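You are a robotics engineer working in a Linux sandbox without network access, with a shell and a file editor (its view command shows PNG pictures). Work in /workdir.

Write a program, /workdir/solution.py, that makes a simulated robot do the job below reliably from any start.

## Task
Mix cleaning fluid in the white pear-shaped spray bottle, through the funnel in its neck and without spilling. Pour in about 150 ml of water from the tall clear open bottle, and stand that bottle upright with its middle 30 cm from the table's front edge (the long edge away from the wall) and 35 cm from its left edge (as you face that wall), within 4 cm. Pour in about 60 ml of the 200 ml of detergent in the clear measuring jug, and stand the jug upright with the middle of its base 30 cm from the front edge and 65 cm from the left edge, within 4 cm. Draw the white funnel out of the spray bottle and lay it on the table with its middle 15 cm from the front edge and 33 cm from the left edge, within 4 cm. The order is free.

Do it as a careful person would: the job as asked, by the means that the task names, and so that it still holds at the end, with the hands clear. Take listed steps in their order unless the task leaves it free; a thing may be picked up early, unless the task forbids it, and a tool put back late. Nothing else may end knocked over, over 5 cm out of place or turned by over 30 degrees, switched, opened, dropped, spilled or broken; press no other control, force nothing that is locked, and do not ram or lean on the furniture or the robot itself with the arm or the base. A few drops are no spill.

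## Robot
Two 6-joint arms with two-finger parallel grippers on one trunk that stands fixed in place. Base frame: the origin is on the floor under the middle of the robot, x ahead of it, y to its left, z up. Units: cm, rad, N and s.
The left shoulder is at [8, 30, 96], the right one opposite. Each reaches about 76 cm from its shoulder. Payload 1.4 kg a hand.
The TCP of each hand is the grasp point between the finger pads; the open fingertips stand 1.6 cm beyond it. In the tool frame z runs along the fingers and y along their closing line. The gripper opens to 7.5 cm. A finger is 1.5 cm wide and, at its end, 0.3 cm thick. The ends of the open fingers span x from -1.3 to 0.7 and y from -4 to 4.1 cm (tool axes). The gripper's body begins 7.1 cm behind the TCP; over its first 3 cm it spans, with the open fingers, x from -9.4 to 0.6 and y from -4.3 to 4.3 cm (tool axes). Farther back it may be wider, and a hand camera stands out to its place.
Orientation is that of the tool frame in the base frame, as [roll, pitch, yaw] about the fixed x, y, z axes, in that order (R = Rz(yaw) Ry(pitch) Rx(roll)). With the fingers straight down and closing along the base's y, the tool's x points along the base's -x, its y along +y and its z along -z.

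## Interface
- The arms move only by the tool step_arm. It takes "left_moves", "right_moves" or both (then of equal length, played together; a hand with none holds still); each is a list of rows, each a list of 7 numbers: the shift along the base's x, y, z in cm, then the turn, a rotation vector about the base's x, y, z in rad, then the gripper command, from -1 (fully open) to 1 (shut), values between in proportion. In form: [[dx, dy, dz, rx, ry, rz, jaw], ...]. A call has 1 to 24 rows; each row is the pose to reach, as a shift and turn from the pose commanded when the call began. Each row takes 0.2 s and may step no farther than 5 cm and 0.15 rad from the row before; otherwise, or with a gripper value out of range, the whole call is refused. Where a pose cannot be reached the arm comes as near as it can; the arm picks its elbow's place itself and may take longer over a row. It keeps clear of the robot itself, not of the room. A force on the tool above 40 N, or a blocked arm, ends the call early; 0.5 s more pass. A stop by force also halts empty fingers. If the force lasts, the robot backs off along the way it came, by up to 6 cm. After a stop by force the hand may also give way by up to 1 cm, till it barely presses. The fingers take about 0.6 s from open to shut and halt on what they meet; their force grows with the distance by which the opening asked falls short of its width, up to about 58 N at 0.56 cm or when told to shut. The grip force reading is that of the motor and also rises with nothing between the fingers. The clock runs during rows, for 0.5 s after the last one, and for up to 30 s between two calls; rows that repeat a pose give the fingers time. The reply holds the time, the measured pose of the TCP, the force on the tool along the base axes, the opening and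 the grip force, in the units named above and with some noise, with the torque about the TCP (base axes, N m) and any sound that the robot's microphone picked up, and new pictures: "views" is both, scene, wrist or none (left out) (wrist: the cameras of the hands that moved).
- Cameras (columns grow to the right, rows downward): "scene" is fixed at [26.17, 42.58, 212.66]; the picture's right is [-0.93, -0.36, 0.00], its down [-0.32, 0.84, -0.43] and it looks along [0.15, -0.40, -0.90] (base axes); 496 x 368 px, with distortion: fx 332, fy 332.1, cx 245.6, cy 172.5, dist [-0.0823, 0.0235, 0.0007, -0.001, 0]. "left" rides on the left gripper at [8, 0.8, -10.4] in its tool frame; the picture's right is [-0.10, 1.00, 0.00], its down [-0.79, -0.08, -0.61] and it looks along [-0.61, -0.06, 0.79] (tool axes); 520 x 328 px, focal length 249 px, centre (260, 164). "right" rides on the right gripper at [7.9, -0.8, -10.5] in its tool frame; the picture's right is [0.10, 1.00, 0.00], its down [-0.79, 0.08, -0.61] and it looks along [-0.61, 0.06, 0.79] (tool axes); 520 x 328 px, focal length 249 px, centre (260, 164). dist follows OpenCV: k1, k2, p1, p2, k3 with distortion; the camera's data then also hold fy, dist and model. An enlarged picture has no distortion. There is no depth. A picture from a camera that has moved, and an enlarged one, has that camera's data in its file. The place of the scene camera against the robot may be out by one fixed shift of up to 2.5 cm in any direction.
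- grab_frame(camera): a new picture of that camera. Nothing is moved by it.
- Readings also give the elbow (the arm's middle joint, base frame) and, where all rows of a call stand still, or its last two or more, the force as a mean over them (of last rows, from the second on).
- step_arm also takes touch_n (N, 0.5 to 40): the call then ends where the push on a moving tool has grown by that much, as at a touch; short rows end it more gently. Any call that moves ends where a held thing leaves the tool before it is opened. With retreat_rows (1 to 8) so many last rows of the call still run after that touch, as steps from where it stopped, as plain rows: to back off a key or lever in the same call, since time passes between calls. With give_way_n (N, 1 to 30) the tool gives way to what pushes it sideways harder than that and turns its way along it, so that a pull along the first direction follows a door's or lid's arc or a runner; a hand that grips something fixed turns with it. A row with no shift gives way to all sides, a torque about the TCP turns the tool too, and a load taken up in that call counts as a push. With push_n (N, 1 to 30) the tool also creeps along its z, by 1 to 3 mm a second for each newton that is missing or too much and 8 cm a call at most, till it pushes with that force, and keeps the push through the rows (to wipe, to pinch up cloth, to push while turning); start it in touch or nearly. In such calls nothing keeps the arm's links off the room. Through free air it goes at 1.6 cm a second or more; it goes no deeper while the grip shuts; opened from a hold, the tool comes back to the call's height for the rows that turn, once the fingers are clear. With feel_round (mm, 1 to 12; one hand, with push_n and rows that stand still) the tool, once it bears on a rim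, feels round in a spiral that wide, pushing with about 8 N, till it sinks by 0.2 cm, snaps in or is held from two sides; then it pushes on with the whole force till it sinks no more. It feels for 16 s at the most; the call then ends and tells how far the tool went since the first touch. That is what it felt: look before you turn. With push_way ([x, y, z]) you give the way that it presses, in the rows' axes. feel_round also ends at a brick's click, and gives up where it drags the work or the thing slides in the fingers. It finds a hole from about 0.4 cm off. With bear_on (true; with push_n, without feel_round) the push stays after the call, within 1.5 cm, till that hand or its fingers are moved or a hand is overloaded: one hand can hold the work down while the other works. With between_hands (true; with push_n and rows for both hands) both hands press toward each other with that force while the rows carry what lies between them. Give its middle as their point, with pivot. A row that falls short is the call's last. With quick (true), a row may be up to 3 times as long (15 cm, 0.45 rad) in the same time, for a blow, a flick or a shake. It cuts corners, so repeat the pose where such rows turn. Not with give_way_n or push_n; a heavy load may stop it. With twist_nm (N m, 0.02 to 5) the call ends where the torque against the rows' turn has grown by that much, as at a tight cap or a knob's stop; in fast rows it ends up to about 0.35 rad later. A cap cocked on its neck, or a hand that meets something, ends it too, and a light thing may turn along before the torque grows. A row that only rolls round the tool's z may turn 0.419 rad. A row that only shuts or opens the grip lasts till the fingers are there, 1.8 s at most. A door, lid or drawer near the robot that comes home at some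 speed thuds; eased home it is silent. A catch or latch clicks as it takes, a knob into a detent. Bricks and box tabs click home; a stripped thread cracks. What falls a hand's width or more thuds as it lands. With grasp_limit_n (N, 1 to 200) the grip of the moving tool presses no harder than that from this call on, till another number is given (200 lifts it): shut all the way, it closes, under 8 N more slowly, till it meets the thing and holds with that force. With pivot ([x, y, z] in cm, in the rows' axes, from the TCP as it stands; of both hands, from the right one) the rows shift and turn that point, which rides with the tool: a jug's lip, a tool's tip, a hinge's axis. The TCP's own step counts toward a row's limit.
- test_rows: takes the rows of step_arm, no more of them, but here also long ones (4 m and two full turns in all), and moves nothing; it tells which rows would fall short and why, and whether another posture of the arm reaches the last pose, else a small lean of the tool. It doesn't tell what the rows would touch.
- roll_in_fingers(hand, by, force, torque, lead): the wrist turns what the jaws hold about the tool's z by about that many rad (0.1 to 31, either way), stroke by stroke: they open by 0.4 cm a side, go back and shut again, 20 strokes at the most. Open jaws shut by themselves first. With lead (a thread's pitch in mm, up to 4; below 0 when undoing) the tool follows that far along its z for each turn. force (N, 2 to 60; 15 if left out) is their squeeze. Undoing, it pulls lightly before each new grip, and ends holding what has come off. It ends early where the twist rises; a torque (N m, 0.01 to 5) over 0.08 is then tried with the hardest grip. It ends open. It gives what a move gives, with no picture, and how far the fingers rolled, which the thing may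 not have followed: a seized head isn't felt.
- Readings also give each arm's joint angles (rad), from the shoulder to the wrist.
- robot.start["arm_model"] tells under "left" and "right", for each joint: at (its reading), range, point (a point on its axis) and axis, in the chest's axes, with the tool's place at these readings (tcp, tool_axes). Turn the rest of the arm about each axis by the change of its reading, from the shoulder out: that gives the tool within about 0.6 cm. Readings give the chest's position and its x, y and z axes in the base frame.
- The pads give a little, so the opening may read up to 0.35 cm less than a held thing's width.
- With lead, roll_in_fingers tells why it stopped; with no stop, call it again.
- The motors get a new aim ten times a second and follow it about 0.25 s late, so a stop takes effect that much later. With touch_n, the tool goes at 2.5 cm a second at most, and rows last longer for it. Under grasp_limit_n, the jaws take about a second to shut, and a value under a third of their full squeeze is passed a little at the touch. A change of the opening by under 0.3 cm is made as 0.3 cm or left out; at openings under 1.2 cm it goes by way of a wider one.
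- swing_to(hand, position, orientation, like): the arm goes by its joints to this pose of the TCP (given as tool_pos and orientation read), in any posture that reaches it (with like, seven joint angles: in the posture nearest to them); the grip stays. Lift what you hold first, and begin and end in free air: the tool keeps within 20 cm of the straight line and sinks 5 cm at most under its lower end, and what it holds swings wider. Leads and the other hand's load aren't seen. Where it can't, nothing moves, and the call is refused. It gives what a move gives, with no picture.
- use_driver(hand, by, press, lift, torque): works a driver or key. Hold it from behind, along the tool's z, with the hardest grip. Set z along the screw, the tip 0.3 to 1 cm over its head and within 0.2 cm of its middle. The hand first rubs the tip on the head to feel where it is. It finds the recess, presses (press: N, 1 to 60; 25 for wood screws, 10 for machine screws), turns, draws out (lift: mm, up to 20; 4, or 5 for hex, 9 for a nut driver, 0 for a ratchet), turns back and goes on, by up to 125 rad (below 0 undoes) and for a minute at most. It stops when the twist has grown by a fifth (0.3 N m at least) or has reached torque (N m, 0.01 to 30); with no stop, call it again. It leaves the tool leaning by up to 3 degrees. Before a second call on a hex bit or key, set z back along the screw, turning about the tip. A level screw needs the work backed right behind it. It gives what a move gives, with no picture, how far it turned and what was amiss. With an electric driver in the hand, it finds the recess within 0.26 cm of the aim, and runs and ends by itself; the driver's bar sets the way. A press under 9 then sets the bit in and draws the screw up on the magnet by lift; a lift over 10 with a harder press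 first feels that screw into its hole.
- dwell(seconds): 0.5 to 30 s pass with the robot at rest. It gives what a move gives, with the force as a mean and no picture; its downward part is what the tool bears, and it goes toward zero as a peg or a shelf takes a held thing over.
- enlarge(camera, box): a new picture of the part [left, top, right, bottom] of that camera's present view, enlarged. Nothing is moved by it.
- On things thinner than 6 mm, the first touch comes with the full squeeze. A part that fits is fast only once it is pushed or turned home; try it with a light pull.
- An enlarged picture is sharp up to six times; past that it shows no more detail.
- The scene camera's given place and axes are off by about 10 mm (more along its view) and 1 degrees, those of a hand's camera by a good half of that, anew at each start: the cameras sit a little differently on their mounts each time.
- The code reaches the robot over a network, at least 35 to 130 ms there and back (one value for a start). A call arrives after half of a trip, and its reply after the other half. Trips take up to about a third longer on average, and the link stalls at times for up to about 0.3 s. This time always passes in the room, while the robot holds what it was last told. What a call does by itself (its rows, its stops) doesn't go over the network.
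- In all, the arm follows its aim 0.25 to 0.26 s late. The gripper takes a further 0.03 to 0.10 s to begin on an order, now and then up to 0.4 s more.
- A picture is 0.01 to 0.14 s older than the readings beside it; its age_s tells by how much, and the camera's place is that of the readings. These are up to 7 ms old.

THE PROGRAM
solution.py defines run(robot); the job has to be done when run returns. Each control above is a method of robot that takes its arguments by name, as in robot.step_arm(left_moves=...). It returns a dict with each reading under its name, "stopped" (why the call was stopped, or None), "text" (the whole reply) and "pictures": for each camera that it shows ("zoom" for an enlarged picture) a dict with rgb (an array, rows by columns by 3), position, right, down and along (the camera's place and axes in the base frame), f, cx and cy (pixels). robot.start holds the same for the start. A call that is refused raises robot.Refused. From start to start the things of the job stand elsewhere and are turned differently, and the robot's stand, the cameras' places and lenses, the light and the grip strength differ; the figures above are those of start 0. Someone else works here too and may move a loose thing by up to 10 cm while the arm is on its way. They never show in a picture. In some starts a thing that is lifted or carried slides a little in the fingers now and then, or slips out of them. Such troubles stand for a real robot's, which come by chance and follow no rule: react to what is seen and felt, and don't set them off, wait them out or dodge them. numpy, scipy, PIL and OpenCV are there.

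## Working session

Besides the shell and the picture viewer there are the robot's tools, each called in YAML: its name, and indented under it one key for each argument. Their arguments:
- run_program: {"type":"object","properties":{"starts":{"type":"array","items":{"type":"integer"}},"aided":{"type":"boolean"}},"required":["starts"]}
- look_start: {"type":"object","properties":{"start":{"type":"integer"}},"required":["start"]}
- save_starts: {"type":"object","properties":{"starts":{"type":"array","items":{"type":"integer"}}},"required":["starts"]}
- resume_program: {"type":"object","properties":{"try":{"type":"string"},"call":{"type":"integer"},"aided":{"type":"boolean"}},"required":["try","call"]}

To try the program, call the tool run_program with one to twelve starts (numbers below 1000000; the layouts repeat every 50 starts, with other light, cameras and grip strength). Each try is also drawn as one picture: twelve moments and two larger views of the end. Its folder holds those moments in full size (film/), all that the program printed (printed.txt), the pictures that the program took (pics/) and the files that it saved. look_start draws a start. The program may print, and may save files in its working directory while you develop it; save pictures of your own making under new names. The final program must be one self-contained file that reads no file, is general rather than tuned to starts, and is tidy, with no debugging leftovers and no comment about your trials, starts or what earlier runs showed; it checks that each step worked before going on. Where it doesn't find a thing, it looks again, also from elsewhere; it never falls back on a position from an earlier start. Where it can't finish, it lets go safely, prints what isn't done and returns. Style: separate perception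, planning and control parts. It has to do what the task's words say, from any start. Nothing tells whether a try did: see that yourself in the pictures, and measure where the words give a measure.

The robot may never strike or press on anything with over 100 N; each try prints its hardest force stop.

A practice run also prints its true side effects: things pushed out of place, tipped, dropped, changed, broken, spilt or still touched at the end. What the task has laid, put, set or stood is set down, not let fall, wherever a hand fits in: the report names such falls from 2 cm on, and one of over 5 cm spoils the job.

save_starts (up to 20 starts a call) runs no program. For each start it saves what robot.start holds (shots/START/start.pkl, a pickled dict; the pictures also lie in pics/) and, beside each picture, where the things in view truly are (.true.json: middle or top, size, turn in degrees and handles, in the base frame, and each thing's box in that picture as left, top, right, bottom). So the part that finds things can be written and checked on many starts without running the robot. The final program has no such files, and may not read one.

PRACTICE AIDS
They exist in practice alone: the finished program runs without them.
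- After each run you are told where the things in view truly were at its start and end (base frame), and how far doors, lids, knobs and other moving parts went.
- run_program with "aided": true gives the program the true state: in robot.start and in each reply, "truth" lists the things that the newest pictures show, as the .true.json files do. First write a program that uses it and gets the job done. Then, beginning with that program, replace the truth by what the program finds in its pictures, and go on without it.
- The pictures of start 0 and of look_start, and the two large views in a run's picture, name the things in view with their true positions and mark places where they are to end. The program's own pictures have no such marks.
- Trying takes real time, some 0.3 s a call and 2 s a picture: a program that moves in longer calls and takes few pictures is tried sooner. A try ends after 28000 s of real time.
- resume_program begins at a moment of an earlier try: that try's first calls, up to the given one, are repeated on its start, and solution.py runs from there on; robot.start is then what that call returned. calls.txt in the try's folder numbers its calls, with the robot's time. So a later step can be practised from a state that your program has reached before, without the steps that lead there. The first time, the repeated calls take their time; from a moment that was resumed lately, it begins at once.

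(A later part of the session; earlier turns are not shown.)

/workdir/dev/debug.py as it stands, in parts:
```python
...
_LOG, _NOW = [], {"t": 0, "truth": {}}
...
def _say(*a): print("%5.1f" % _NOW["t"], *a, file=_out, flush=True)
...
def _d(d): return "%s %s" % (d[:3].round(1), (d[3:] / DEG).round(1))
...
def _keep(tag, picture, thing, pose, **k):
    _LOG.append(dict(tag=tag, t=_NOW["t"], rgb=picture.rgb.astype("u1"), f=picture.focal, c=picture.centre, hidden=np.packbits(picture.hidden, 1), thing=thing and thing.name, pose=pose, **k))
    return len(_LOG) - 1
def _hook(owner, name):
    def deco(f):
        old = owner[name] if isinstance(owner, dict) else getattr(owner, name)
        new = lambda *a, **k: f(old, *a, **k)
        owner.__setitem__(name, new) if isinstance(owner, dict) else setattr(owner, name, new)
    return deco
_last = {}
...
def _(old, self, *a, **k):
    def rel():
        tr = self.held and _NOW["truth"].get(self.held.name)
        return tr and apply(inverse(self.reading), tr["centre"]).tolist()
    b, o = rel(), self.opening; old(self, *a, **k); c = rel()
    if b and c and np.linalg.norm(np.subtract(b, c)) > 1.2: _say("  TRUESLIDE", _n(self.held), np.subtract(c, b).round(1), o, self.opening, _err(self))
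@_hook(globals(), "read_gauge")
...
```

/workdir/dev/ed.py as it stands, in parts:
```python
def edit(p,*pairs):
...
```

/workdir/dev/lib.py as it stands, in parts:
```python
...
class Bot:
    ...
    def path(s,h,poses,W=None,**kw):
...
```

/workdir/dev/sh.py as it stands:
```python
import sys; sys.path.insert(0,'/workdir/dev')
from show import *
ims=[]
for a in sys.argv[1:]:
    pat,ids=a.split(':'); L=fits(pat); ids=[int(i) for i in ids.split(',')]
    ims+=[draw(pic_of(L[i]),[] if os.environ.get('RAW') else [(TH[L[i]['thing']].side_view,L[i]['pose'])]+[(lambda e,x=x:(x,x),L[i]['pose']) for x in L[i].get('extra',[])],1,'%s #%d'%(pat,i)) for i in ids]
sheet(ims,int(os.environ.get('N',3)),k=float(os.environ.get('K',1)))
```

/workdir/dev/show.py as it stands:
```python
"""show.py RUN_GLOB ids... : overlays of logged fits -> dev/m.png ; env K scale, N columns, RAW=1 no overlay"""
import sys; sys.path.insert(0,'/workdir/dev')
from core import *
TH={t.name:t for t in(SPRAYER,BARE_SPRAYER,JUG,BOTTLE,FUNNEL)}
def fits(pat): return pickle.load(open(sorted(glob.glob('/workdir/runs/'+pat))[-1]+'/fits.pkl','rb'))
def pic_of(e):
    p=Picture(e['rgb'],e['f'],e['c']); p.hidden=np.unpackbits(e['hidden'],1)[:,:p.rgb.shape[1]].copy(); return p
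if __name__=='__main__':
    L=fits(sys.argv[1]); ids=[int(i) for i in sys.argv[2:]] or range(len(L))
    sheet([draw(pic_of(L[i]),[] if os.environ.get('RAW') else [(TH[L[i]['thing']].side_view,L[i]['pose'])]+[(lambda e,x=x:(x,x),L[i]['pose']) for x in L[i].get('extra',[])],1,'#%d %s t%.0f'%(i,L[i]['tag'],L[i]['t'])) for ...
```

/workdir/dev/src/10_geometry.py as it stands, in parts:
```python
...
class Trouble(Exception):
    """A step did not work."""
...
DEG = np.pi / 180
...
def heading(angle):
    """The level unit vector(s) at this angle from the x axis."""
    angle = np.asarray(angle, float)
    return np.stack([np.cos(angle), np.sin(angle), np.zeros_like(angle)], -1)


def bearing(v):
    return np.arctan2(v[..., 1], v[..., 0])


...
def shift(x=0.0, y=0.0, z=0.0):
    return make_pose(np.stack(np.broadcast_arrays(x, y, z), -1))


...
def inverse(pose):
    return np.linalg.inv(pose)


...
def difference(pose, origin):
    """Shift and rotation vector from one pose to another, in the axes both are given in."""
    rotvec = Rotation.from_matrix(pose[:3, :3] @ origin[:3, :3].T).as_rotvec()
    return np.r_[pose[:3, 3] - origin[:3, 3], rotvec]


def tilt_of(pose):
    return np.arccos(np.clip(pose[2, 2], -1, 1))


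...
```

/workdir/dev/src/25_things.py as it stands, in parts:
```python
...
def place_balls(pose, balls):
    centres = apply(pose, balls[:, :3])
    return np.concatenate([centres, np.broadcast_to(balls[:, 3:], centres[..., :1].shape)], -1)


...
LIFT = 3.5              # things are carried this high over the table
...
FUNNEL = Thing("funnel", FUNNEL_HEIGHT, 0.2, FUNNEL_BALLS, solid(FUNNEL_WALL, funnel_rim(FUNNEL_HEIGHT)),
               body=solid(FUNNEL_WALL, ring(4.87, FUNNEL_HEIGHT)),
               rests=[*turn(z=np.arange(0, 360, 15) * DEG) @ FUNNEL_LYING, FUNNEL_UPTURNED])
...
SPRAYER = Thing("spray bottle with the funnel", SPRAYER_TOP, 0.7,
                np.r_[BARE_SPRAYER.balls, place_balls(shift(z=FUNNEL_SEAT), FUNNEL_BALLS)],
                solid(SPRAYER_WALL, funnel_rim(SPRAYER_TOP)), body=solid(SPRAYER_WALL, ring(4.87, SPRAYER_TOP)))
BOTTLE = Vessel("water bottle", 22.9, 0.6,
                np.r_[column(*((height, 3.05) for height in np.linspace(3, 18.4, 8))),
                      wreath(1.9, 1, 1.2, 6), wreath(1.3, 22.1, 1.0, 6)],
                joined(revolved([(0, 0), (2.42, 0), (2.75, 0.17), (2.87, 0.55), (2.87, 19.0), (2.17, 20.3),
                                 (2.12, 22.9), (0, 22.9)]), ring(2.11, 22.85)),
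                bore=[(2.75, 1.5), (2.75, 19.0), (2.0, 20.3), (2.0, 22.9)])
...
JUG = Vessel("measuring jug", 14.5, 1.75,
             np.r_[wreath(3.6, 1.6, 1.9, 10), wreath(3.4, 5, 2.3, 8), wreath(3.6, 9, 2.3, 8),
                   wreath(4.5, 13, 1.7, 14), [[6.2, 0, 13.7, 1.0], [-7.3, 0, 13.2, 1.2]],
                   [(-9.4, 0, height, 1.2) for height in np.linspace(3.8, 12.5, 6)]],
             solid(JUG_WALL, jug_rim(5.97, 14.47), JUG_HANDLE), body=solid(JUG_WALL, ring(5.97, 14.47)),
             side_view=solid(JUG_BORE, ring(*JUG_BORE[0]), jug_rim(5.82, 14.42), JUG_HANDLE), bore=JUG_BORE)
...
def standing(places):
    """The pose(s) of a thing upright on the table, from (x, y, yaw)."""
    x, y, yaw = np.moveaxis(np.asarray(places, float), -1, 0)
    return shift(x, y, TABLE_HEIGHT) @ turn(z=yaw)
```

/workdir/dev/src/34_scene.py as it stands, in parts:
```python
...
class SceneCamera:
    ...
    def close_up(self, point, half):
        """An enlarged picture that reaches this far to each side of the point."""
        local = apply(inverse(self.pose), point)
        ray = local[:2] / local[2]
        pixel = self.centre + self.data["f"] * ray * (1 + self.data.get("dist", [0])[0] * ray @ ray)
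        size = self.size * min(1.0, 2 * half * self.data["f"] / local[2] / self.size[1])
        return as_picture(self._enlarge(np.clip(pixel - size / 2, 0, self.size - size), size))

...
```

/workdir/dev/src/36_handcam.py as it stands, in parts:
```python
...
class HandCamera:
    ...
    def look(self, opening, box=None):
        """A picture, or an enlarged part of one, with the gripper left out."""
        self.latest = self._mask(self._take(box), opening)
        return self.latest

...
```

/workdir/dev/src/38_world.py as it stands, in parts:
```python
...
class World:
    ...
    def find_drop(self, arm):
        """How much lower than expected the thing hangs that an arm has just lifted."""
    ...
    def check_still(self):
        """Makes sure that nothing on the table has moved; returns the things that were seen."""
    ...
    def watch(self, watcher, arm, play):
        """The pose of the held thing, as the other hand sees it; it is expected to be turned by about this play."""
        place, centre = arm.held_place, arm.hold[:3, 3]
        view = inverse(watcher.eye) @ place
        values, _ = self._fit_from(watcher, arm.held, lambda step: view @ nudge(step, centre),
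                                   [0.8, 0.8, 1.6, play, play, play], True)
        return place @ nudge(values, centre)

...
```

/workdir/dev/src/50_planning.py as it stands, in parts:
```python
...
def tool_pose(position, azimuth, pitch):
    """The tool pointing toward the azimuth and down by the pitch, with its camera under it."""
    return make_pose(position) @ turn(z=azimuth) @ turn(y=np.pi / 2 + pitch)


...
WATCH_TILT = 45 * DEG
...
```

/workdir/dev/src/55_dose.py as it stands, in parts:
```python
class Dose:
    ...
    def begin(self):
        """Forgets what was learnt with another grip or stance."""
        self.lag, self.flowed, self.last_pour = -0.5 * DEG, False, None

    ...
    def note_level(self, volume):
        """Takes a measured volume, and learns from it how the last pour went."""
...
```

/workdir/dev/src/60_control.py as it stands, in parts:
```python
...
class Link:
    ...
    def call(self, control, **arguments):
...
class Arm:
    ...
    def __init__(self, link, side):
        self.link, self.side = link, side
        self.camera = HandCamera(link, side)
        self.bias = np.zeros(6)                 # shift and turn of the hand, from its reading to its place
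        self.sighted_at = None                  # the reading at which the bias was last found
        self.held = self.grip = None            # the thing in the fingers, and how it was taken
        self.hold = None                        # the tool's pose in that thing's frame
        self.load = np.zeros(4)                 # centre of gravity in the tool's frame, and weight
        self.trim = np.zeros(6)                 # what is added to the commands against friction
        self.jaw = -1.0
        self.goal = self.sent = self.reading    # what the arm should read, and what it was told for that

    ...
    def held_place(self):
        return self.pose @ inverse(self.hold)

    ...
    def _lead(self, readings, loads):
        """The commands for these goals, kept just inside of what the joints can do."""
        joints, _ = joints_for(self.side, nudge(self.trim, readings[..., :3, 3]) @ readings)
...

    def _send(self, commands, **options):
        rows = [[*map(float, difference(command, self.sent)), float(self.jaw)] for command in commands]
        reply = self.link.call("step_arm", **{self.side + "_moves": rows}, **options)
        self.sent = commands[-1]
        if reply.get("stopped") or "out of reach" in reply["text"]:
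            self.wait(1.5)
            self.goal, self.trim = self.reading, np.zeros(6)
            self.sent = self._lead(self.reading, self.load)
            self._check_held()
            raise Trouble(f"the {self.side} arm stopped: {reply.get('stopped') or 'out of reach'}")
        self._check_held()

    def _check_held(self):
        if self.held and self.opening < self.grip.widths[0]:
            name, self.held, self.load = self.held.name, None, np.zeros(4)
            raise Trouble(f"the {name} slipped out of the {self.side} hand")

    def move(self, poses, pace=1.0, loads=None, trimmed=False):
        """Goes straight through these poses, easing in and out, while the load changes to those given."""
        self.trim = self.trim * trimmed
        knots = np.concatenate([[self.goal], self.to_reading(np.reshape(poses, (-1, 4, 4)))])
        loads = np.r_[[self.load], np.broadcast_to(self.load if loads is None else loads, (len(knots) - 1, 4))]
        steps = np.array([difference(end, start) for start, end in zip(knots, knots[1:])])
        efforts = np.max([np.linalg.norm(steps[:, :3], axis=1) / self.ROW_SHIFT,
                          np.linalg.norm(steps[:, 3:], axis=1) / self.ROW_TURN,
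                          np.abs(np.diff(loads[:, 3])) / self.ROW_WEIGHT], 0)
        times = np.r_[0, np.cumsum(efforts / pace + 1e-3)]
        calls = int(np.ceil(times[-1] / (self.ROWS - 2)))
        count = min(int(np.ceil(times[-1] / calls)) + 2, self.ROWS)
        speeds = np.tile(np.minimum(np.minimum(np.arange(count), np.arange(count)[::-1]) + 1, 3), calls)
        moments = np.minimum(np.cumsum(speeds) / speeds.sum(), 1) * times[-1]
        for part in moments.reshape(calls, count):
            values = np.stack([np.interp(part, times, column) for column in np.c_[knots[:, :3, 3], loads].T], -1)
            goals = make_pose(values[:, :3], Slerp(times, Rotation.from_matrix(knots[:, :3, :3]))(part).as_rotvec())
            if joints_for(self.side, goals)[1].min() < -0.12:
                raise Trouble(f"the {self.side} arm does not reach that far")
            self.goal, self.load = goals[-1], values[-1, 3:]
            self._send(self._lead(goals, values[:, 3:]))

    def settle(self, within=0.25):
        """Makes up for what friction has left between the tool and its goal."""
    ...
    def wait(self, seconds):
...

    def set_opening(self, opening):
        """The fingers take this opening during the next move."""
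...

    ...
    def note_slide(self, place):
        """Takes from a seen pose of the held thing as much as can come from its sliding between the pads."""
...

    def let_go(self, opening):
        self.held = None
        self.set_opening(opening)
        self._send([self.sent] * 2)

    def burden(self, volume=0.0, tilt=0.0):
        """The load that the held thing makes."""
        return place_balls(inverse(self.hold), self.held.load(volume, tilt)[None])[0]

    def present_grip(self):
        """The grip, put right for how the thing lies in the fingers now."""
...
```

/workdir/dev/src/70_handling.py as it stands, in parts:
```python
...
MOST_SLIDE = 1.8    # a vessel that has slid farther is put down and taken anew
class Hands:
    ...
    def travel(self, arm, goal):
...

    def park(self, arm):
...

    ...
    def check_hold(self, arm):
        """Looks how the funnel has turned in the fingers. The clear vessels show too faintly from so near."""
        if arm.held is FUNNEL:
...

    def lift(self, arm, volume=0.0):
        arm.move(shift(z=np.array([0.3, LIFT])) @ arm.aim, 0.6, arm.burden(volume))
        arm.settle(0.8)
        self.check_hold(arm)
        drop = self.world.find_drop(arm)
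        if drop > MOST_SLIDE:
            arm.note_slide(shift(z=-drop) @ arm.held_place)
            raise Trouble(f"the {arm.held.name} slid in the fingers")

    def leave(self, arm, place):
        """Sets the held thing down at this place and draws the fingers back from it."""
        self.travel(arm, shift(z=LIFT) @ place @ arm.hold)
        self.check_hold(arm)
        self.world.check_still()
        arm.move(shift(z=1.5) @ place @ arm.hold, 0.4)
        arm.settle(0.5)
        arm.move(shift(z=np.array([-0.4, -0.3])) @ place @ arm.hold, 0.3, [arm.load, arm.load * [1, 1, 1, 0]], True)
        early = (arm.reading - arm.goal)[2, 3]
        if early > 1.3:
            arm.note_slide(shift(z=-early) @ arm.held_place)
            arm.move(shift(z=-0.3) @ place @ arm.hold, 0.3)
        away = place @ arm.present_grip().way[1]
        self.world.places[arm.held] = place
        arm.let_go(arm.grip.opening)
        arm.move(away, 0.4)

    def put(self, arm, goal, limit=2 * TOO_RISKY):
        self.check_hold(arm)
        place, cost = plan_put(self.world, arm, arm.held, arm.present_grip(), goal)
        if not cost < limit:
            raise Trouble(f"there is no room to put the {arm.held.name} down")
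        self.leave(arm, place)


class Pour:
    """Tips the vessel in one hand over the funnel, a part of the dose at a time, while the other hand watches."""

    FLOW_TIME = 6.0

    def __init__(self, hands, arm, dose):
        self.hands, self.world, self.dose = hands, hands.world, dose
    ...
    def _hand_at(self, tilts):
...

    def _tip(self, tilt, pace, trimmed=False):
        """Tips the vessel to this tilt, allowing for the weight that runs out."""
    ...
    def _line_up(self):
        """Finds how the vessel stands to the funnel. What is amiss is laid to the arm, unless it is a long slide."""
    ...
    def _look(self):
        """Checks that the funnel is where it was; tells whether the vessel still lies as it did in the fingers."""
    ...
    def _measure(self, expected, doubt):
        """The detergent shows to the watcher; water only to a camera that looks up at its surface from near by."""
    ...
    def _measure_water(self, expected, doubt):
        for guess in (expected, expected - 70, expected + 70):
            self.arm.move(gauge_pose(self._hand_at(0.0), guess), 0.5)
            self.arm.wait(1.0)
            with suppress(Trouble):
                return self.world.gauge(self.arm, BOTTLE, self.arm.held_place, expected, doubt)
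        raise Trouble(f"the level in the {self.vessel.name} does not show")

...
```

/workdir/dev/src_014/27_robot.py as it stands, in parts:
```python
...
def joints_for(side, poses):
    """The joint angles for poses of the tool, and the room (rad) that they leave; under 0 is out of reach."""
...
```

```bash
cd /workdir && N=3 K=1 python dev/sh.py 018_start8:45,47,49 018_start2:47,49,52 018_start4:22,24,26
```

```text
(no output)
```

View /workdir/dev/m.png

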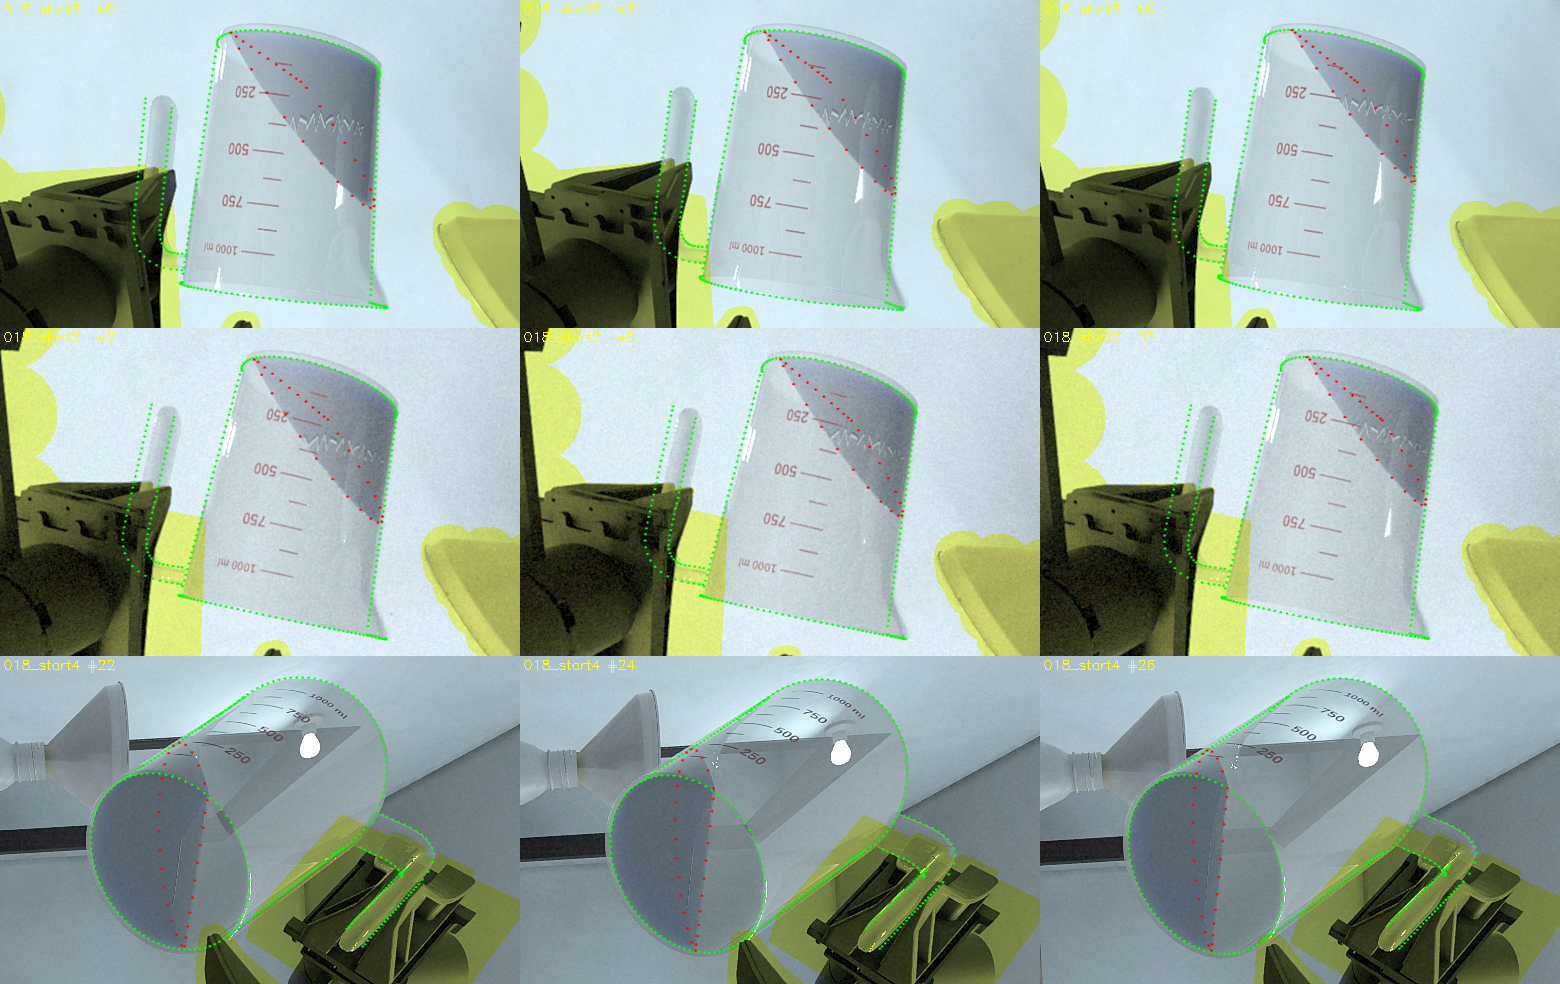

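```bash
cd /workdir/dev && cat ed.py build.sh && cat > e1.py <<'EOF'
from ed import edit
edit('70_handling.py',
("""            self.arm.wait(1.0)
            with suppress(Trouble):
""","""            self.arm.wait(1.0)
            self.arm.camera.look(self.arm.opening)
            with suppress(Trouble):
"""),
(("    def lift(self, arm, volume=0.0):","    def put(self, arm, goal"),
'''    def lift(self, arm, volume=0.0):
        """Lifts the thing that was just taken. If it has not come along, it is left where it stood."""
        thing, place = arm.held, arm.held_place
        arm.move(shift(z=np.array([0.3, LIFT])) @ arm.aim, 0.6, arm.burden(volume))
        self.check_hold(arm)
        drop = self.world.find_drop(arm)
        if drop > MOST_SLIDE:
            arm.note_slide(shift(z=-drop) @ arm.held_place)
            self.set_down(arm, place)
            raise Trouble(f"the {thing.name} slid in the fingers")

    def set_down(self, arm, place):
        """Lowers the held thing till the table bears it, lets go and draws the fingers back."""
        arm.move(shift(z=np.array([-0.4, -0.3])) @ place @ arm.hold, 0.3, [arm.load, arm.load * [1, 1, 1, 0]], True)
        for _ in range(3):
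            early = (arm.reading - arm.goal)[2, 3]
            if -1.2 < early < 1.5:
                break
            arm.note_slide(shift(z=-early) @ arm.held_place)
            arm.move(shift(z=-0.3) @ place @ arm.hold, 0.3)
        away = place @ arm.present_grip().way[1]
        self.world.places[arm.held] = place
        arm.let_go(arm.grip.opening)
        arm.move(away, 0.4)

    def leave(self, arm, place):
        """Carries the held thing to this place and sets it down."""
        self.travel(arm, shift(z=LIFT) @ place @ arm.hold)
        self.check_hold(arm)
        self.world.check_still()
        arm.move(shift(z=1.5) @ place @ arm.hold, 0.4)
        arm.settle(0.5)
        self.set_down(arm, place)

    def back_off(self, arm):
        """Draws the fingers back from a thing that has slipped out; a vessel is reckoned to stand under them."""
        if isinstance(arm.lost, Vessel):
            place = arm.held_place
            self.world.places[arm.lost] = standing([*place[:2, 3], bearing(place[:3, 0])])
        arm.lost = None
        arm.move(arm.aim @ inverse(arm.grip.way[-1]) @ arm.grip.way[1], 0.4)

'''))
edit('60_control.py',
("""        self.hold = None                        # the tool's pose in that thing's frame
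""","""        self.hold = None                        # the tool's pose in that thing's frame
        self.lost = None                        # the thing that has just slipped out of them
"""),
(("        self.sent = commands[-1]\n","    def move(self"),
'''        self.sent = commands[-1]
        stop = reply.get("stopped") or "out of reach" * ("out of reach" in reply["text"])
        if stop:
            self.goal = self.sent = self.reading
            self.trim = np.zeros(6)
        if self.held and self.opening < 0.7 * self.grip.widths[0]:
            self.lost, self.held, self.load = self.held, None, np.zeros(4)
            raise Trouble(f"the {self.lost.name} slipped out of the {self.side} hand")
        if stop:
            raise Trouble(f"the {self.side} arm stopped: {stop}")

'''))
EOF
grep -n "out of reach" -r ../runs/018_start*/debug.txt | cut -c1-420; grep -B3 -A4 "out of reach" ../runs/018_start4/debug.txt | cut -c1-250; cat src/27_robot.py
```

```text
def edit(p,*pairs):
    p='/workdir/dev/src/'+p if '/' not in p else p
    s=open(p).read()
    for a,b in pairs:
        if isinstance(a,tuple):
            i=s.index(a[0]); j=s.index(a[1],i) if a[1] else len(s); s=s[:i]+b+s[j:]
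        else:
            assert s.count(a)==1,(p,a,s.count(a)); s=s.replace(a,b)
    open(p,'w').write(s)
cd /workdir; python - "$@" <<'P'
import glob,sys
s='\n\n'.join(open(f).read() for f in sorted(glob.glob('dev/src/*.py')))
if sys.argv[1:]: s+=open('dev/debug.py').read()+''.join(open(f).read() for f in sys.argv[2:])
open('solution.py','w').write(s); compile(s,'solution.py','exec'); print(s.count('\n'),'lines')
P
../runs/018_start1/debug.txt:84:209.3   text: ["right hand out of reach, approached as far as the arm can: row 1 (row 1: the arm can't take that pose from this posture; short by 0.0 cm and 0.052 rad)"]
../runs/018_start1/debug.txt:85:211.4 TROUBLE the right arm stopped: out of reach
../runs/018_start4/debug.txt:68:253.1   text: ["right hand out of reach, approached as far as the arm can: row 1 (row 1: the arm can't take that pose from this posture; short by 0.0 cm and 0.052 rad)"]
../runs/018_start4/debug.txt:69:255.2 TROUBLE the right arm stopped: out of reach
226.6 GAUGE J #26 140.0 c0.95 expected 137
226.6 DOSE aimed 71.9 tilt 72.0/72 err [-0.  -0.4 -0.3] left 140.0 c0.95 poured 57.2 lag -0.4
251.3 let go right [ 58.6 -13.7 101.2] az39 pitch18 miss [0.3 0.  0.8] [ 0.2 -2.   0.1] trim [ 0.1 -0.2 -1. ] [-0.2  1.  -0.4] [91.9, 107.1]
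253.1   text: ["right hand out of reach, approached as far as the arm can: row 1 (row 1: the arm can't take that pose from this posture; short by 0.0 cm and 0.052 rad)"]
255.2 TROUBLE the right arm stopped: out of reach
258.9   move right [ 29. -38. 113.] az-17 pitch19 miss [-0.1 -0.2 -2.2] [ 0.2 -0.1  0.1] load [0.]
258.9   scene: J q0.92 [ 30.55 -64.83] yaw -61 MOVED [0.7 0.2 0. ] [  0.    0.  -11.7] #27
258.9 plan handle the water bottle left cost 1.4 [ 56.6  17.8 103.7] az-15 pitch11
261.9 sight left W #28 q0.77/0.77/0.71 surprise 0.62 bias [-0.1 -0.5  0.3] [-2.4  3.   1.1]
# ----------------------------------------------------------------------------------------------
# Models: the robot
# ----------------------------------------------------------------------------------------------

SIDES = {"left": 1, "right": -1}
FULL_OPENING = 7.5
FINGER_EDGE = [(-3.86, 0, -3), (-0.65, 0, 1.62), (0.6, 0, 1.6), (0.6, 0.26, 1.6), (0.63, 0.72, -1.13), (0.78, 2.11, -4.8)]


def finger_outline(side):
    """What a hand's camera sees of its open fingers, in the tool's frame. The hands mirror each other."""
    finger = np.array(FINGER_EDGE) + [0, FULL_OPENING / 2, 0]
    heel = [(1.12, -5.79, -6.3), (-0.4, -5.79, -6.3)]
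    carrier = [(1.12, 2.3, -6.5), (1.12, 0.34, -6.5), (1.12, 0.34, -7.1)]
    return joined(*(curve(np.array(edge) * [1, SIDES[side], 1], 0.15)
                    for edge in (finger, finger * [1, -1, 1], heel, carrier)))


def gripper_blocks(opening):
    """The corners of convex blocks that cover the fingers and their rails, in the tool's frame."""
    heel = lattice([-9.4, 1.15], [0, 2.2], [-6.3])
    tip, root = (np.array(corners) + [0, opening / 2, 0] for corners
                 in (FINGER_EDGE[:5], [*FINGER_EDGE[:3], *FINGER_EDGE[4:], (0.8, 2.35, -5.4), *heel]))
    return [tip, root, tip * [1, -1, 1], root * [1, -1, 1], lattice([-9, 1.2], [-6.2, 6.2], [-6.5, -10])]


SHOULDER = np.array([6.0, 30.0, 96.0])      # on the left arm's first axis
SHOULDER_OFFSET, UPPER_ARM, FOREARM, WRIST_LINK, ELBOW_KINK = 2.0, 26.4, 25.23, 7.4, 0.24
WRIST = np.array([-4.4, 0.0, -16.62])       # where the last two axes meet, in the tool's frame
JOINT_RANGES = np.array([(-2.0, 2.0), (-1.536, 1.536), (0.0, 3.054), (-1.536, 1.536), (-1.536, 1.536), (-2.059, 2.059)])
STIFFNESS = np.array([8000, 8000, 8000, 1000, 1000, 1000.0])    # N cm / rad


def shoulder_of(side):
    return SHOULDER * [1, SIDES[side], 1]


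def joints_for(side, poses):
    """The joint angles for poses of the tool, and the room (rad) that they leave; under 0 is out of reach."""
    x, z = poses[..., :3, 0], poses[..., :3, 2]
    wrist = apply(poses, WRIST) - shoulder_of(side)
    swing = bearing(wrist)
    out, across = heading(swing), heading(swing + np.pi / 2)
    rise = np.arctan2(z[..., 2], dot(z, out))
    under = np.sin(rise)[..., None] * out - np.cos(rise)[..., None] * UP
    far = dot(wrist, out) - SHOULDER_OFFSET - WRIST_LINK * np.cos(rise)
    high = wrist[..., 2] - WRIST_LINK * np.sin(rise)
    bend = np.arccos(np.clip((far ** 2 + high ** 2 - UPPER_ARM ** 2 - FOREARM ** 2) / (2 * UPPER_ARM * FOREARM), -1, 1))
    lean = np.arctan2(far, high) - np.arctan2(FOREARM * np.sin(bend), UPPER_ARM + FOREARM * np.cos(bend))
    joints = np.stack([swing, lean, bend + ELBOW_KINK, np.pi / 2 - lean - bend - ELBOW_KINK - rise,
                       np.arcsin(np.clip(dot(z, across), -1, 1)),
                       np.arctan2(dot(np.cross(under, x), z), dot(under, x))], -1)
    room = np.minimum(joints - JOINT_RANGES[:, 0], JOINT_RANGES[:, 1] - joints).min(-1)
    return joints, np.minimum(room, (UPPER_ARM + FOREARM - np.hypot(far, high)) / 15)


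def skeleton(side, joints):
    """For joint angles: a point on each axis, each axis, and the tool's pose."""
    swing, lean, elbow, nod, wave, roll = np.moveaxis(joints, -1, 0)
    first = make_pose(shoulder_of(side)) @ turn(z=swing)
    second = first @ shift(SHOULDER_OFFSET) @ turn(y=lean)
    third = second @ shift(z=UPPER_ARM) @ turn(y=elbow - ELBOW_KINK)
    fourth = third @ shift(z=FOREARM) @ turn(y=nod + ELBOW_KINK)
    fifth = fourth @ shift(z=WRIST_LINK) @ turn(x=-wave)
    points = np.stack([frame[..., :3, 3] for frame in (first, second, third, fourth, fifth, fifth)], -2)
    axes = np.stack([first[..., :3, 2], *[first[..., :3, 1]] * 3, -fifth[..., :3, 0], fifth[..., :3, 2]], -2)
    return points, axes, fifth @ turn(z=roll) @ make_pose(-WRIST)


def sag(side, joints, load):
    """How far the joints give under a load: (x, y, z) in the tool's frame, and the weight."""
    points, axes, tool = skeleton(side, joints)
    centre = (tool @ make_pose(load[..., :3]))[..., None, :3, 3]
    return load[..., 3:] * dot(axes, np.cross(centre - points, -UP)) / STIFFNESS


def hand_balls(opening):
    finger = np.array([(-0.3, 0, 0.4, 1.2), (-1.2, 0, -2, 1.8), (-1, 0.4, -5, 2.0), (-4.3, 0.4, -5.5, 2.0),
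                       (-7.6, 0.2, -7.3, 2.0)]) + [0, opening / 2, 0, 0]
    half = np.r_[finger, [(-1.2, 2.6, -8.3, 2.3), (-4.4, 2.6, -8.3, 2.3), (-7.4, 2.6, -8.3, 2.2)]]
    motor = [(-4.4, 0, -11.5, 3.4), (-4.4, 0, -16, 4.2), (-8.5, 0, -16.6, 3.5)]
    camera = [(1.5, 0, -12.2, 2.0), (5.3, 0, -12.2, 1.8), (9.1, 0, -11.7, 1.8)]
    return np.r_[half, half * [1, -1, 1, 1], motor, camera]


def arm_balls(side, joints):
    """Balls that fill the links of an arm, without its hand."""
    points = skeleton(side, joints)[0]
    shares = np.linspace(0.2, 1, 5)[:, None]
    centres = np.concatenate([points[..., k, None, :] * (1 - shares) + points[..., k + 1, None, :] * shares
                              for k in (1, 2)], -2)
    radii = np.array([5, 5, 5, 5.5, 7.5, 7, 6, 5, 4.5, 4.5])[:, None]
    return np.concatenate([centres, np.broadcast_to(radii, centres[..., :1].shape)], -1)
```

```bash
cd /workdir/dev && python - <<'EOF'
import sys; sys.path.insert(0,'/workdir/dev')
from core import *
np.set_printoptions(precision=3,suppress=True)
for p,az,pi in (((58.6,-13.7,101.2),39,18),((58,-11,101.6),29,17)):
    print(joints_for('right',tool_pose(p,az*DEG,pi*DEG)))
EOF
grep -E "sight right|let go right|sprang" ../runs/018_start4/debug.txt | cut -c1-160|head; grep -nE " 25[0-9]\.[0-9] s" ../runs/018_start4/calls.txt | head -20
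```

```text
(array([ 0.172,  0.349,  1.772, -0.194,  0.481, -0.17 ]), np.float64(0.9606193907424412))
(array([ 0.295,  0.311,  1.833, -0.27 ,  0.202, -0.063]), np.float64(1.034206167973233))
 40.1 sight right S #5 q0.83/0.88/0.22 surprise 1.30 bias [ 0.1 -1.1  0.1] [-1.2 -0.2 -1.4]
 69.5    sprang [-0.1  0.1 -0.4] [ 0.3  1.  -0. ]
103.4 sight right S #13 q0.80/0.85/0.85 surprise 0.22 bias [ 0.3 -1.2  0.1] [-1.1 -0.1 -1.5]
134.4    sprang [-0.1  0.  -0.2] [ 0.4  0.8 -0. ]
141.9 sight right J #15 q0.73/0.73/0.48 surprise 0.79 bias [ 0.  -1.1 -0.6] [-1.4  0.2 -0.5]
144.8 sight right J #16 q0.72/0.72/0.57 surprise 0.40 bias [-0.  -0.8 -0.7] [-1.2  0.5 -0.1]
146.6 sight right J #17 q0.72/0.72/0.73 surprise 0.20 bias [-0.1 -1.  -0.6] [-1.1  1.5  0.5]
251.3 let go right [ 58.6 -13.7 101.2] az39 pitch18 miss [0.3 0.  0.8] [ 0.2 -2.   0.1] trim [ 0.1 -0.2 -1. ] [-0.2  1.  -0.4] [91.9, 107.1]
287.9 sight right S #33 q0.77/0.83/0.10 surprise 1.54 bias [ 0.2 -1.2 -0.1] [-1.1  0.2 -0.8]
316.9    sprang [ 0.  0. -0.] [0.  0.1 0. ]
211:211 251.3 s step_arm
212:212 253.1 s step_arm
213:213 255.2 s dwell
214:214 258.9 s step_arm
215:215 258.9 s enlarge
216:216 259.1 s enlarge
```

```bash
cd /workdir/dev && python e1.py && cat > e2.py <<'EOF'
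from ed import edit
edit('60_control.py',
(("        stop = reply.get(\"stopped\") or \"out of reach\" *","    def move(self"),
'''        slipped = self.held and self.opening < 0.7 * self.grip.widths[0]
        if slipped:
            self.lost, self.held, self.load = self.held, None, np.zeros(4)
        stopped = reply.get("stopped") or "out of reach" in reply["text"]
        if stopped:
            self._stay()
        if slipped:
            raise Trouble(f"the {self.lost.name} slipped out of the {self.side} hand")
        if stopped:
            raise Trouble(f"the {self.side} arm stopped: {reply.get('stopped') or 'out of reach'}")

    def _stay(self):
        """Rows count from the commanded pose, which a stop leaves unknown; this sets it anew where the hand is."""
        self.goal, self.sent, self.trim = self.reading, self.reading, np.zeros(6)
        command = self._lead(self.goal, self.load)
        with suppress(Trouble):
            self.link.call("swing_to", hand=self.side, position=command[:3, 3].tolist(),
                           orientation=Rotation.from_matrix(command[:3, :3]).as_euler("xyz").tolist(),
                           like=self.link.readings[self.side + "_joint angles"])
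            self.sent = command

'''),
("""        self.set_opening(opening)
        self._send([self.sent] * 2)
""","""        self.set_opening(opening)
        with suppress(Trouble):
            self._send([self.sent] * 2)
        if self.opening < opening - 0.8:
            self._send([self.sent] * 2)
"""))
edit('80_job.py',
("""            with suppress(Trouble):
                self.hands.park(arm)
""","""            with suppress(Trouble):
                self.hands.back_off(arm)
            with suppress(Trouble):
                self.hands.park(arm)
"""))
edit('70_handling.py',
(("        if isinstance(arm.lost, Vessel):","    def put(self"),
'''        thing, arm.lost = arm.lost, None
        if isinstance(thing, Vessel):
            self.world.places[thing] = standing([*arm.held_place[:2, 3], bearing(arm.held_place[:3, 0])])
        if thing:
            arm.move(arm.aim @ inverse(arm.grip.way[-1]) @ arm.grip.way[1], 0.4)

'''))
edit('/workdir/dev/debug.py',
("> 1.2: _say(\"  TRUESLIDE\"","> 2.3: _say(\"  TRUESLIDE\""),
("""    _last["c"] = r[1]; _say("GAUGE\"""","""    if vessel is BOTTLE: _keep("own", picture, vessel, view)
    _last["c"] = r[1]; _say("GAUGE\""""))
EOF
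python e2.py && cat > x_flow.py <<'EOF'

def _dump(self):
    S = self.world.places[SPRAYER]
    self._tip(0.0, 0.6)
    self.world.places[SPRAYER] = shift(*(-13 * heading(self.stance[0]))) @ S
    self.arm.move(self._hand_at(0.0), 0.5)
    for t in (80, 92, 100):
        with suppress(Trouble): self._tip(t * DEG, 0.3)
    self.arm.wait(15); _say("DUMPED at", _last["tt"], "believed left", self.dose.volume)
    self.dose.volume_was, self.dose.volume = self.dose.volume, 1
    self._tip(0.0, 0.6); self.world.places[SPRAYER] = S
    self.arm.move(self._hand_at(0.0), 0.5)
@_hook(Pour, "_pour_dose")
def _(old, self):
    if self.vessel is BOTTLE:
        old(self); _dump(self); return
    dose, arm, w = self.dose, self.arm, self.watcher
    dose.begin(); self._tip(WATCH_TILT, 0.6); self._line_up()
    dose.note_level(self._measure(dose.volume, 18))
    for t in (55, 62):
        self._tip(t * DEG, 0.4); self.seen = self.world.watch(w, arm, 1.5 * DEG)
        with suppress(Trouble): self._measure(200, 18)
    arm.settle(); shots = []
    for t in np.arange(67, 73.1, 1.0):
        self._tip(t * DEG, 0.12, trimmed=True)
        for i in range(5):
            pic = w.camera.close_up(w.opening, place_balls(inverse(w.eye) @ arm.held_place, JUG.balls))
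            shots.append((_NOW["t"], t, tilt_of(arm.held_place) / DEG, _NOW["truth"].get(JUG.name, {}), _keep("flow", pic, JUG, inverse(w.eye) @ arm.held_place, eye=w.eye)))
            arm.wait((0.5, 1, 2, 3, 0.5)[i])
    _pk.dump(shots, open("shots.pkl", "wb"))
    self._tip(WATCH_TILT, 0.5, trimmed=True); self._look(); dose.volume = self._measure(130, 18)
    _dump(self)
@_hook(Hands, "get_ready")
def _(old, self):
    old(self)
    for arm in self.arms: r = arm.reading; arm._stay(); _say("stay", _d(difference(arm.reading, r)))
@_hook(Job, "due")
def _(old, self): return [t for t in old(self) if t is not FUNNEL]
@_hook(Job, "check_place")
def _(old, self, thing): return thing is not FUNNEL and old(self, thing)
EOF
bash build.sh dev dev/x_flow.py
```

```text
2184 lines
```

run_program:
  starts: [3,4,6,8]
  aided: true

```text
start 3: the program ran to its end; ended at 419 s after 303 calls; force stops 0; side effects: spilled 272 ml or g; something was spilt; picture: runs/019_start3/film.png
truly, at the start (base frame, cm): water bottle middle [58.5, 21.9, 103.4], turned -98.0 degrees; spray bottle middle [55.9, -1.1, 100.2], turned -8.0 degrees; brown table top [74.5, -15.0, 92.0], turned -90.0 degrees; measuring jug middle [53.3, -24.6, 99.2], turned 68.0 degrees; funnel middle [55.0, -1.0, 109.4], turned -8.0 degrees; spray head middle [65.3, -42.0, 93.5], turned to -0.0 degrees (shut 0.0, open 360.0)
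truly, at the end (base frame, cm): water bottle middle [64.5, 9.7, 103.4], turned -129.0 degrees; spray bottle middle [55.9, -1.1, 100.2], turned -8.0 degrees; brown table top [74.5, -15.0, 92.0], turned -90.0 degrees; measuring jug middle [63.8, -19.4, 99.2], turned 113.0 degrees; funnel middle [55.0, -1.0, 109.4], turned -8.0 degrees; spray head middle [65.3, -42.0, 93.5], turned to -0.0 degrees (shut 0.0, open 360.0); spray head collar middle [68.1, -39.6, 93.8], turned 130.0 degrees; spray nozzle middle [67.7, -46.2, 93.0], turned to 90.0 degrees (shut 0.0, open 180.0)
truly, parts that move: spray head turns from 0 (shut) to 360 (open) degrees: -0 at the start, -0 to -0 on the way, -0 at the end; dip tube turns from 0 (shut) to 60 (open) degrees: -0 at the start, -0 to -0 on the way, -0 at the end; spray head trigger turns from 0 (shut) to 20 (open) degrees: -0 at the start, -0 to -0 on the way, -0 at the end; spray nozzle turns from 0 (shut) to 180 (open) degrees: 90 at the start, 90 to 90 on the way, 90 at the end; dip tube turns from 0 (shut) to 60 (open) degrees: -0.4 at the start, -0.4 to -0.4 on the way, -0.4 at the end; dip tube turns from 0 (shut) to 60 (open) degrees: -0 at the start, -0 to -0 on the way, -0 at the end
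Poured about 271 ml of water.
Poured about 207 ml of detergent.
Not done: putting the funnel in its place.

start 4: the program ran to its end; ended at 411 s after 299 calls; force stops 0; side effects: spilled 281 ml or g; something was spilt; picture: runs/019_start4/film.png
truly, at the start (base frame, cm): water bottle middle [55.0, 19.2, 103.4], turned -164.0 degrees; spray bottle middle [55.0, -1.9, 100.2], turned -1.0 degrees; brown table top [74.5, -15.0, 92.0], turned -90.0 degrees; measuring jug middle [52.8, -36.6, 99.2], turned 96.0 degrees; funnel middle [54.1, -1.9, 109.4], turned -1.0 degrees; spray head middle [65.3, -42.0, 93.5], turned to -0.0 degrees (shut 0.0, open 360.0)
truly, at the end (base frame, cm): water bottle middle [64.0, 10.4, 103.4], turned -178.0 degrees; spray bottle middle [55.0, -1.9, 100.2], turned -1.0 degrees; brown table top [74.5, -15.0, 92.0], turned -90.0 degrees; measuring jug middle [63.9, -18.4, 99.2], turned 114.0 degrees; funnel middle [54.1, -1.9, 109.4], turned -1.0 degrees; spray head middle [65.3, -42.0, 93.5], turned to -0.0 degrees (shut 0.0, open 360.0); spray head collar middle [68.1, -39.6, 93.8], turned 130.0 degrees; spray nozzle middle [67.7, -46.2, 93.0], turned to 90.0 degrees (shut 0.0, open 180.0)
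truly, parts that move: spray head turns from 0 (shut) to 360 (open) degrees: -0 at the start, -0 to -0 on the way, -0 at the end; spray nozzle turns from 0 (shut) to 180 (open) degrees: 90 at the start, 90 to 90 on the way, 90 at the end; dip tube turns from 0 (shut) to 60 (open) degrees: -0 at the start, -0 to -0 on the way, -0 at the end; spray head trigger turns from 0 (shut) to 20 (open) degrees: -0 at the start, -0 to -0 on the way, -0 at the end
Poured about 259 ml of water.
Poured about 195 ml of detergent.
Not done: putting the funnel in its place.

start 6: the program ran to its end; ended at 168 s after 164 calls; force stops 0; side effects: water bottle is still touched; picture: runs/019_start6/film.png
truly, at the start (base frame, cm): water bottle middle [54.6, 15.3, 103.4], turned -40.0 degrees; spray bottle middle [57.2, -12.5, 100.2], turned 179.0 degrees; brown table top [74.5, -25.0, 92.0], turned -90.0 degrees; measuring jug middle [48.8, -30.8, 99.2], turned -48.0 degrees; funnel middle [58.1, -12.5, 109.4], turned 180.0 degrees; spray head middle [65.3, -52.0, 93.5], turned to -0.0 degrees (shut 0.0, open 360.0)
truly, at the end (base frame, cm): water bottle middle [54.7, 0.8, 110.1], turned -90.0 degrees; spray bottle middle [57.3, -12.5, 100.2], turned 179.0 degrees; brown table top [74.5, -25.0, 92.0], turned -90.0 degrees; measuring jug middle [48.8, -30.8, 99.2], turned -48.0 degrees; funnel middle [58.2, -12.5, 109.4], turned -180.0 degrees; paper tissue middle [87.4, 12.9, 96.9], its own corners [[85.9, 18.6, 101.4], [85.9, 18.6, 92.4], [93.4, 13.2, 92.4], [93.4, 13.2, 101.4]], 7% lying open; mesh cup middle [88.8, 14.7, 97.6], turned -90.0 degrees; paper tissue middle [90.7, 14.1, 101.1], its own corners [[86.5, 17.5, 92.4], [84.1,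 15.0, 97.4], [95.4, 10.1, 109.4], [94.7, 18.5, 108.9]], 51% lying open; paper tissue middle [91.2, 13.0, 101.4], its own corners [[87.0, 19.2, 93.8], [84.1, 13.8, 93.5], [92.7, 7.2, 110.7], [97.7, 14.0, 110.3]], 52% lying open; paper tissue middle [90.7, 14.5, 101.4], its own corners [[86.1, 17.5, 92.4], [84.2, 15.3, 97.7], [96.0, 10.8, 109.9], [94.3, 19.0, 109.6]], 51% lying open; paper tissue middle [91.0, 13.7, 100.8], its own corners [[86.5, 19.0, 93.6], [84.1, 14.0, 94.0], [93.2, 8.2, 109.3], [96.7, 15.8, 109.3]], 52% lying open; paper tissue middle [91.3, 14.1, 101.5], its own corners [[86.1, 18.8, 93.2], [84.1, 14.5, 94.8], [95.1, 8.7, 110.4], [96.8, 17.0, 110.5]], 52% lying open; bottle cap middle [85.0, -23.4, 93.6], turned -90.0 degrees
truly, parts that move: spray head turns from 0 (shut) to 360 (open) degrees: -0 at the start, -0 to -0 on the way, -0 at the end
Trying again, as the robot refused step_arm: row 1 steps farther than a row can; nothing moved.
Giving up, as the water bottle could not be dealt with.
Poured about 150 ml of water.
Poured about 0 ml of detergent.
Not done: pouring the detergent, putting the water bottle in its place, putting the measuring jug in its place, putting the funnel in its place.

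start 8: the program ran to its end; ended at 428 s after 325 calls; force stops 0; side effects: spilled 253 ml or g; something was spilt; picture: runs/019_start8/film.png
truly, at the start (base frame, cm): water bottle middle [53.8, 10.2, 103.4], turned 98.0 degrees; spray bottle middle [55.0, -4.0, 100.2], turned -90.0 degrees; brown table top [74.5, -15.0, 92.0], turned -90.0 degrees; measuring jug middle [53.8, -31.5, 99.2], turned -172.0 degrees; funnel middle [55.0, -3.1, 109.4], turned -90.0 degrees; spray head middle [65.3, -42.0, 93.5], turned to -0.0 degrees (shut 0.0, open 360.0)
truly, at the end (base frame, cm): water bottle middle [64.3, 10.1, 103.4], turned 98.0 degrees; spray bottle middle [55.0, -4.0, 100.2], turned -90.0 degrees; brown table top [74.5, -15.0, 92.0], turned -90.0 degrees; measuring jug middle [65.1, -22.0, 99.2], turned -77.0 degrees; funnel middle [55.0, -3.1, 109.4], turned -90.0 degrees; spray head middle [65.3, -42.0, 93.5], turned to -0.0 degrees (shut 0.0, open 360.0); spray head collar middle [68.1, -39.6, 93.8], turned 130.0 degrees; spray nozzle middle [67.7, -46.2, 93.0], turned to 90.0 degrees (shut 0.0, open 180.0); spray head trigger middle [69.6, -43.3, 93.4], turned to -0.0 degrees (shut 0.0, open 20.0)
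truly, parts that move: spray head turns from 0 (shut) to 360 (open) degrees: -0 at the start, -0 to -0 on the way, -0 at the end; spray head trigger turns from 0 (shut) to 20 (open) degrees: -0 at the start, -0 to -0 on the way, -0 at the end; spray nozzle turns from 0 (shut) to 180 (open) degrees: 90 at the start, 90 to 90 on the way, 90 at the end; dip tube turns from 0 (shut) to 60 (open) degrees: -0.4 at the start, -0.4 to -0.4 on the way, -0.4 at the end; dip tube turns from 0 (shut) to 60 (open) degrees: -0 at the start, -0 to -0 on the way, -0 at the end; dip tube turns from 0 (shut) to 60 (open) degrees: -0 at the start, -0 to -0 on the way, -0 at the end; dip tube turns from 0 (shut) to 60 (open) degrees: -0.3 at the start, -0.3 to -0.3 on the way, -0.3 at the end; dip tube turns from 0 (shut) to 60 (open) degrees: 0 at the start, 0 to 0 on the way, 0 at the end
Poured about 263 ml of water.
Poured about 202 ml of detergent.
Not done: putting the funnel in its place.
```

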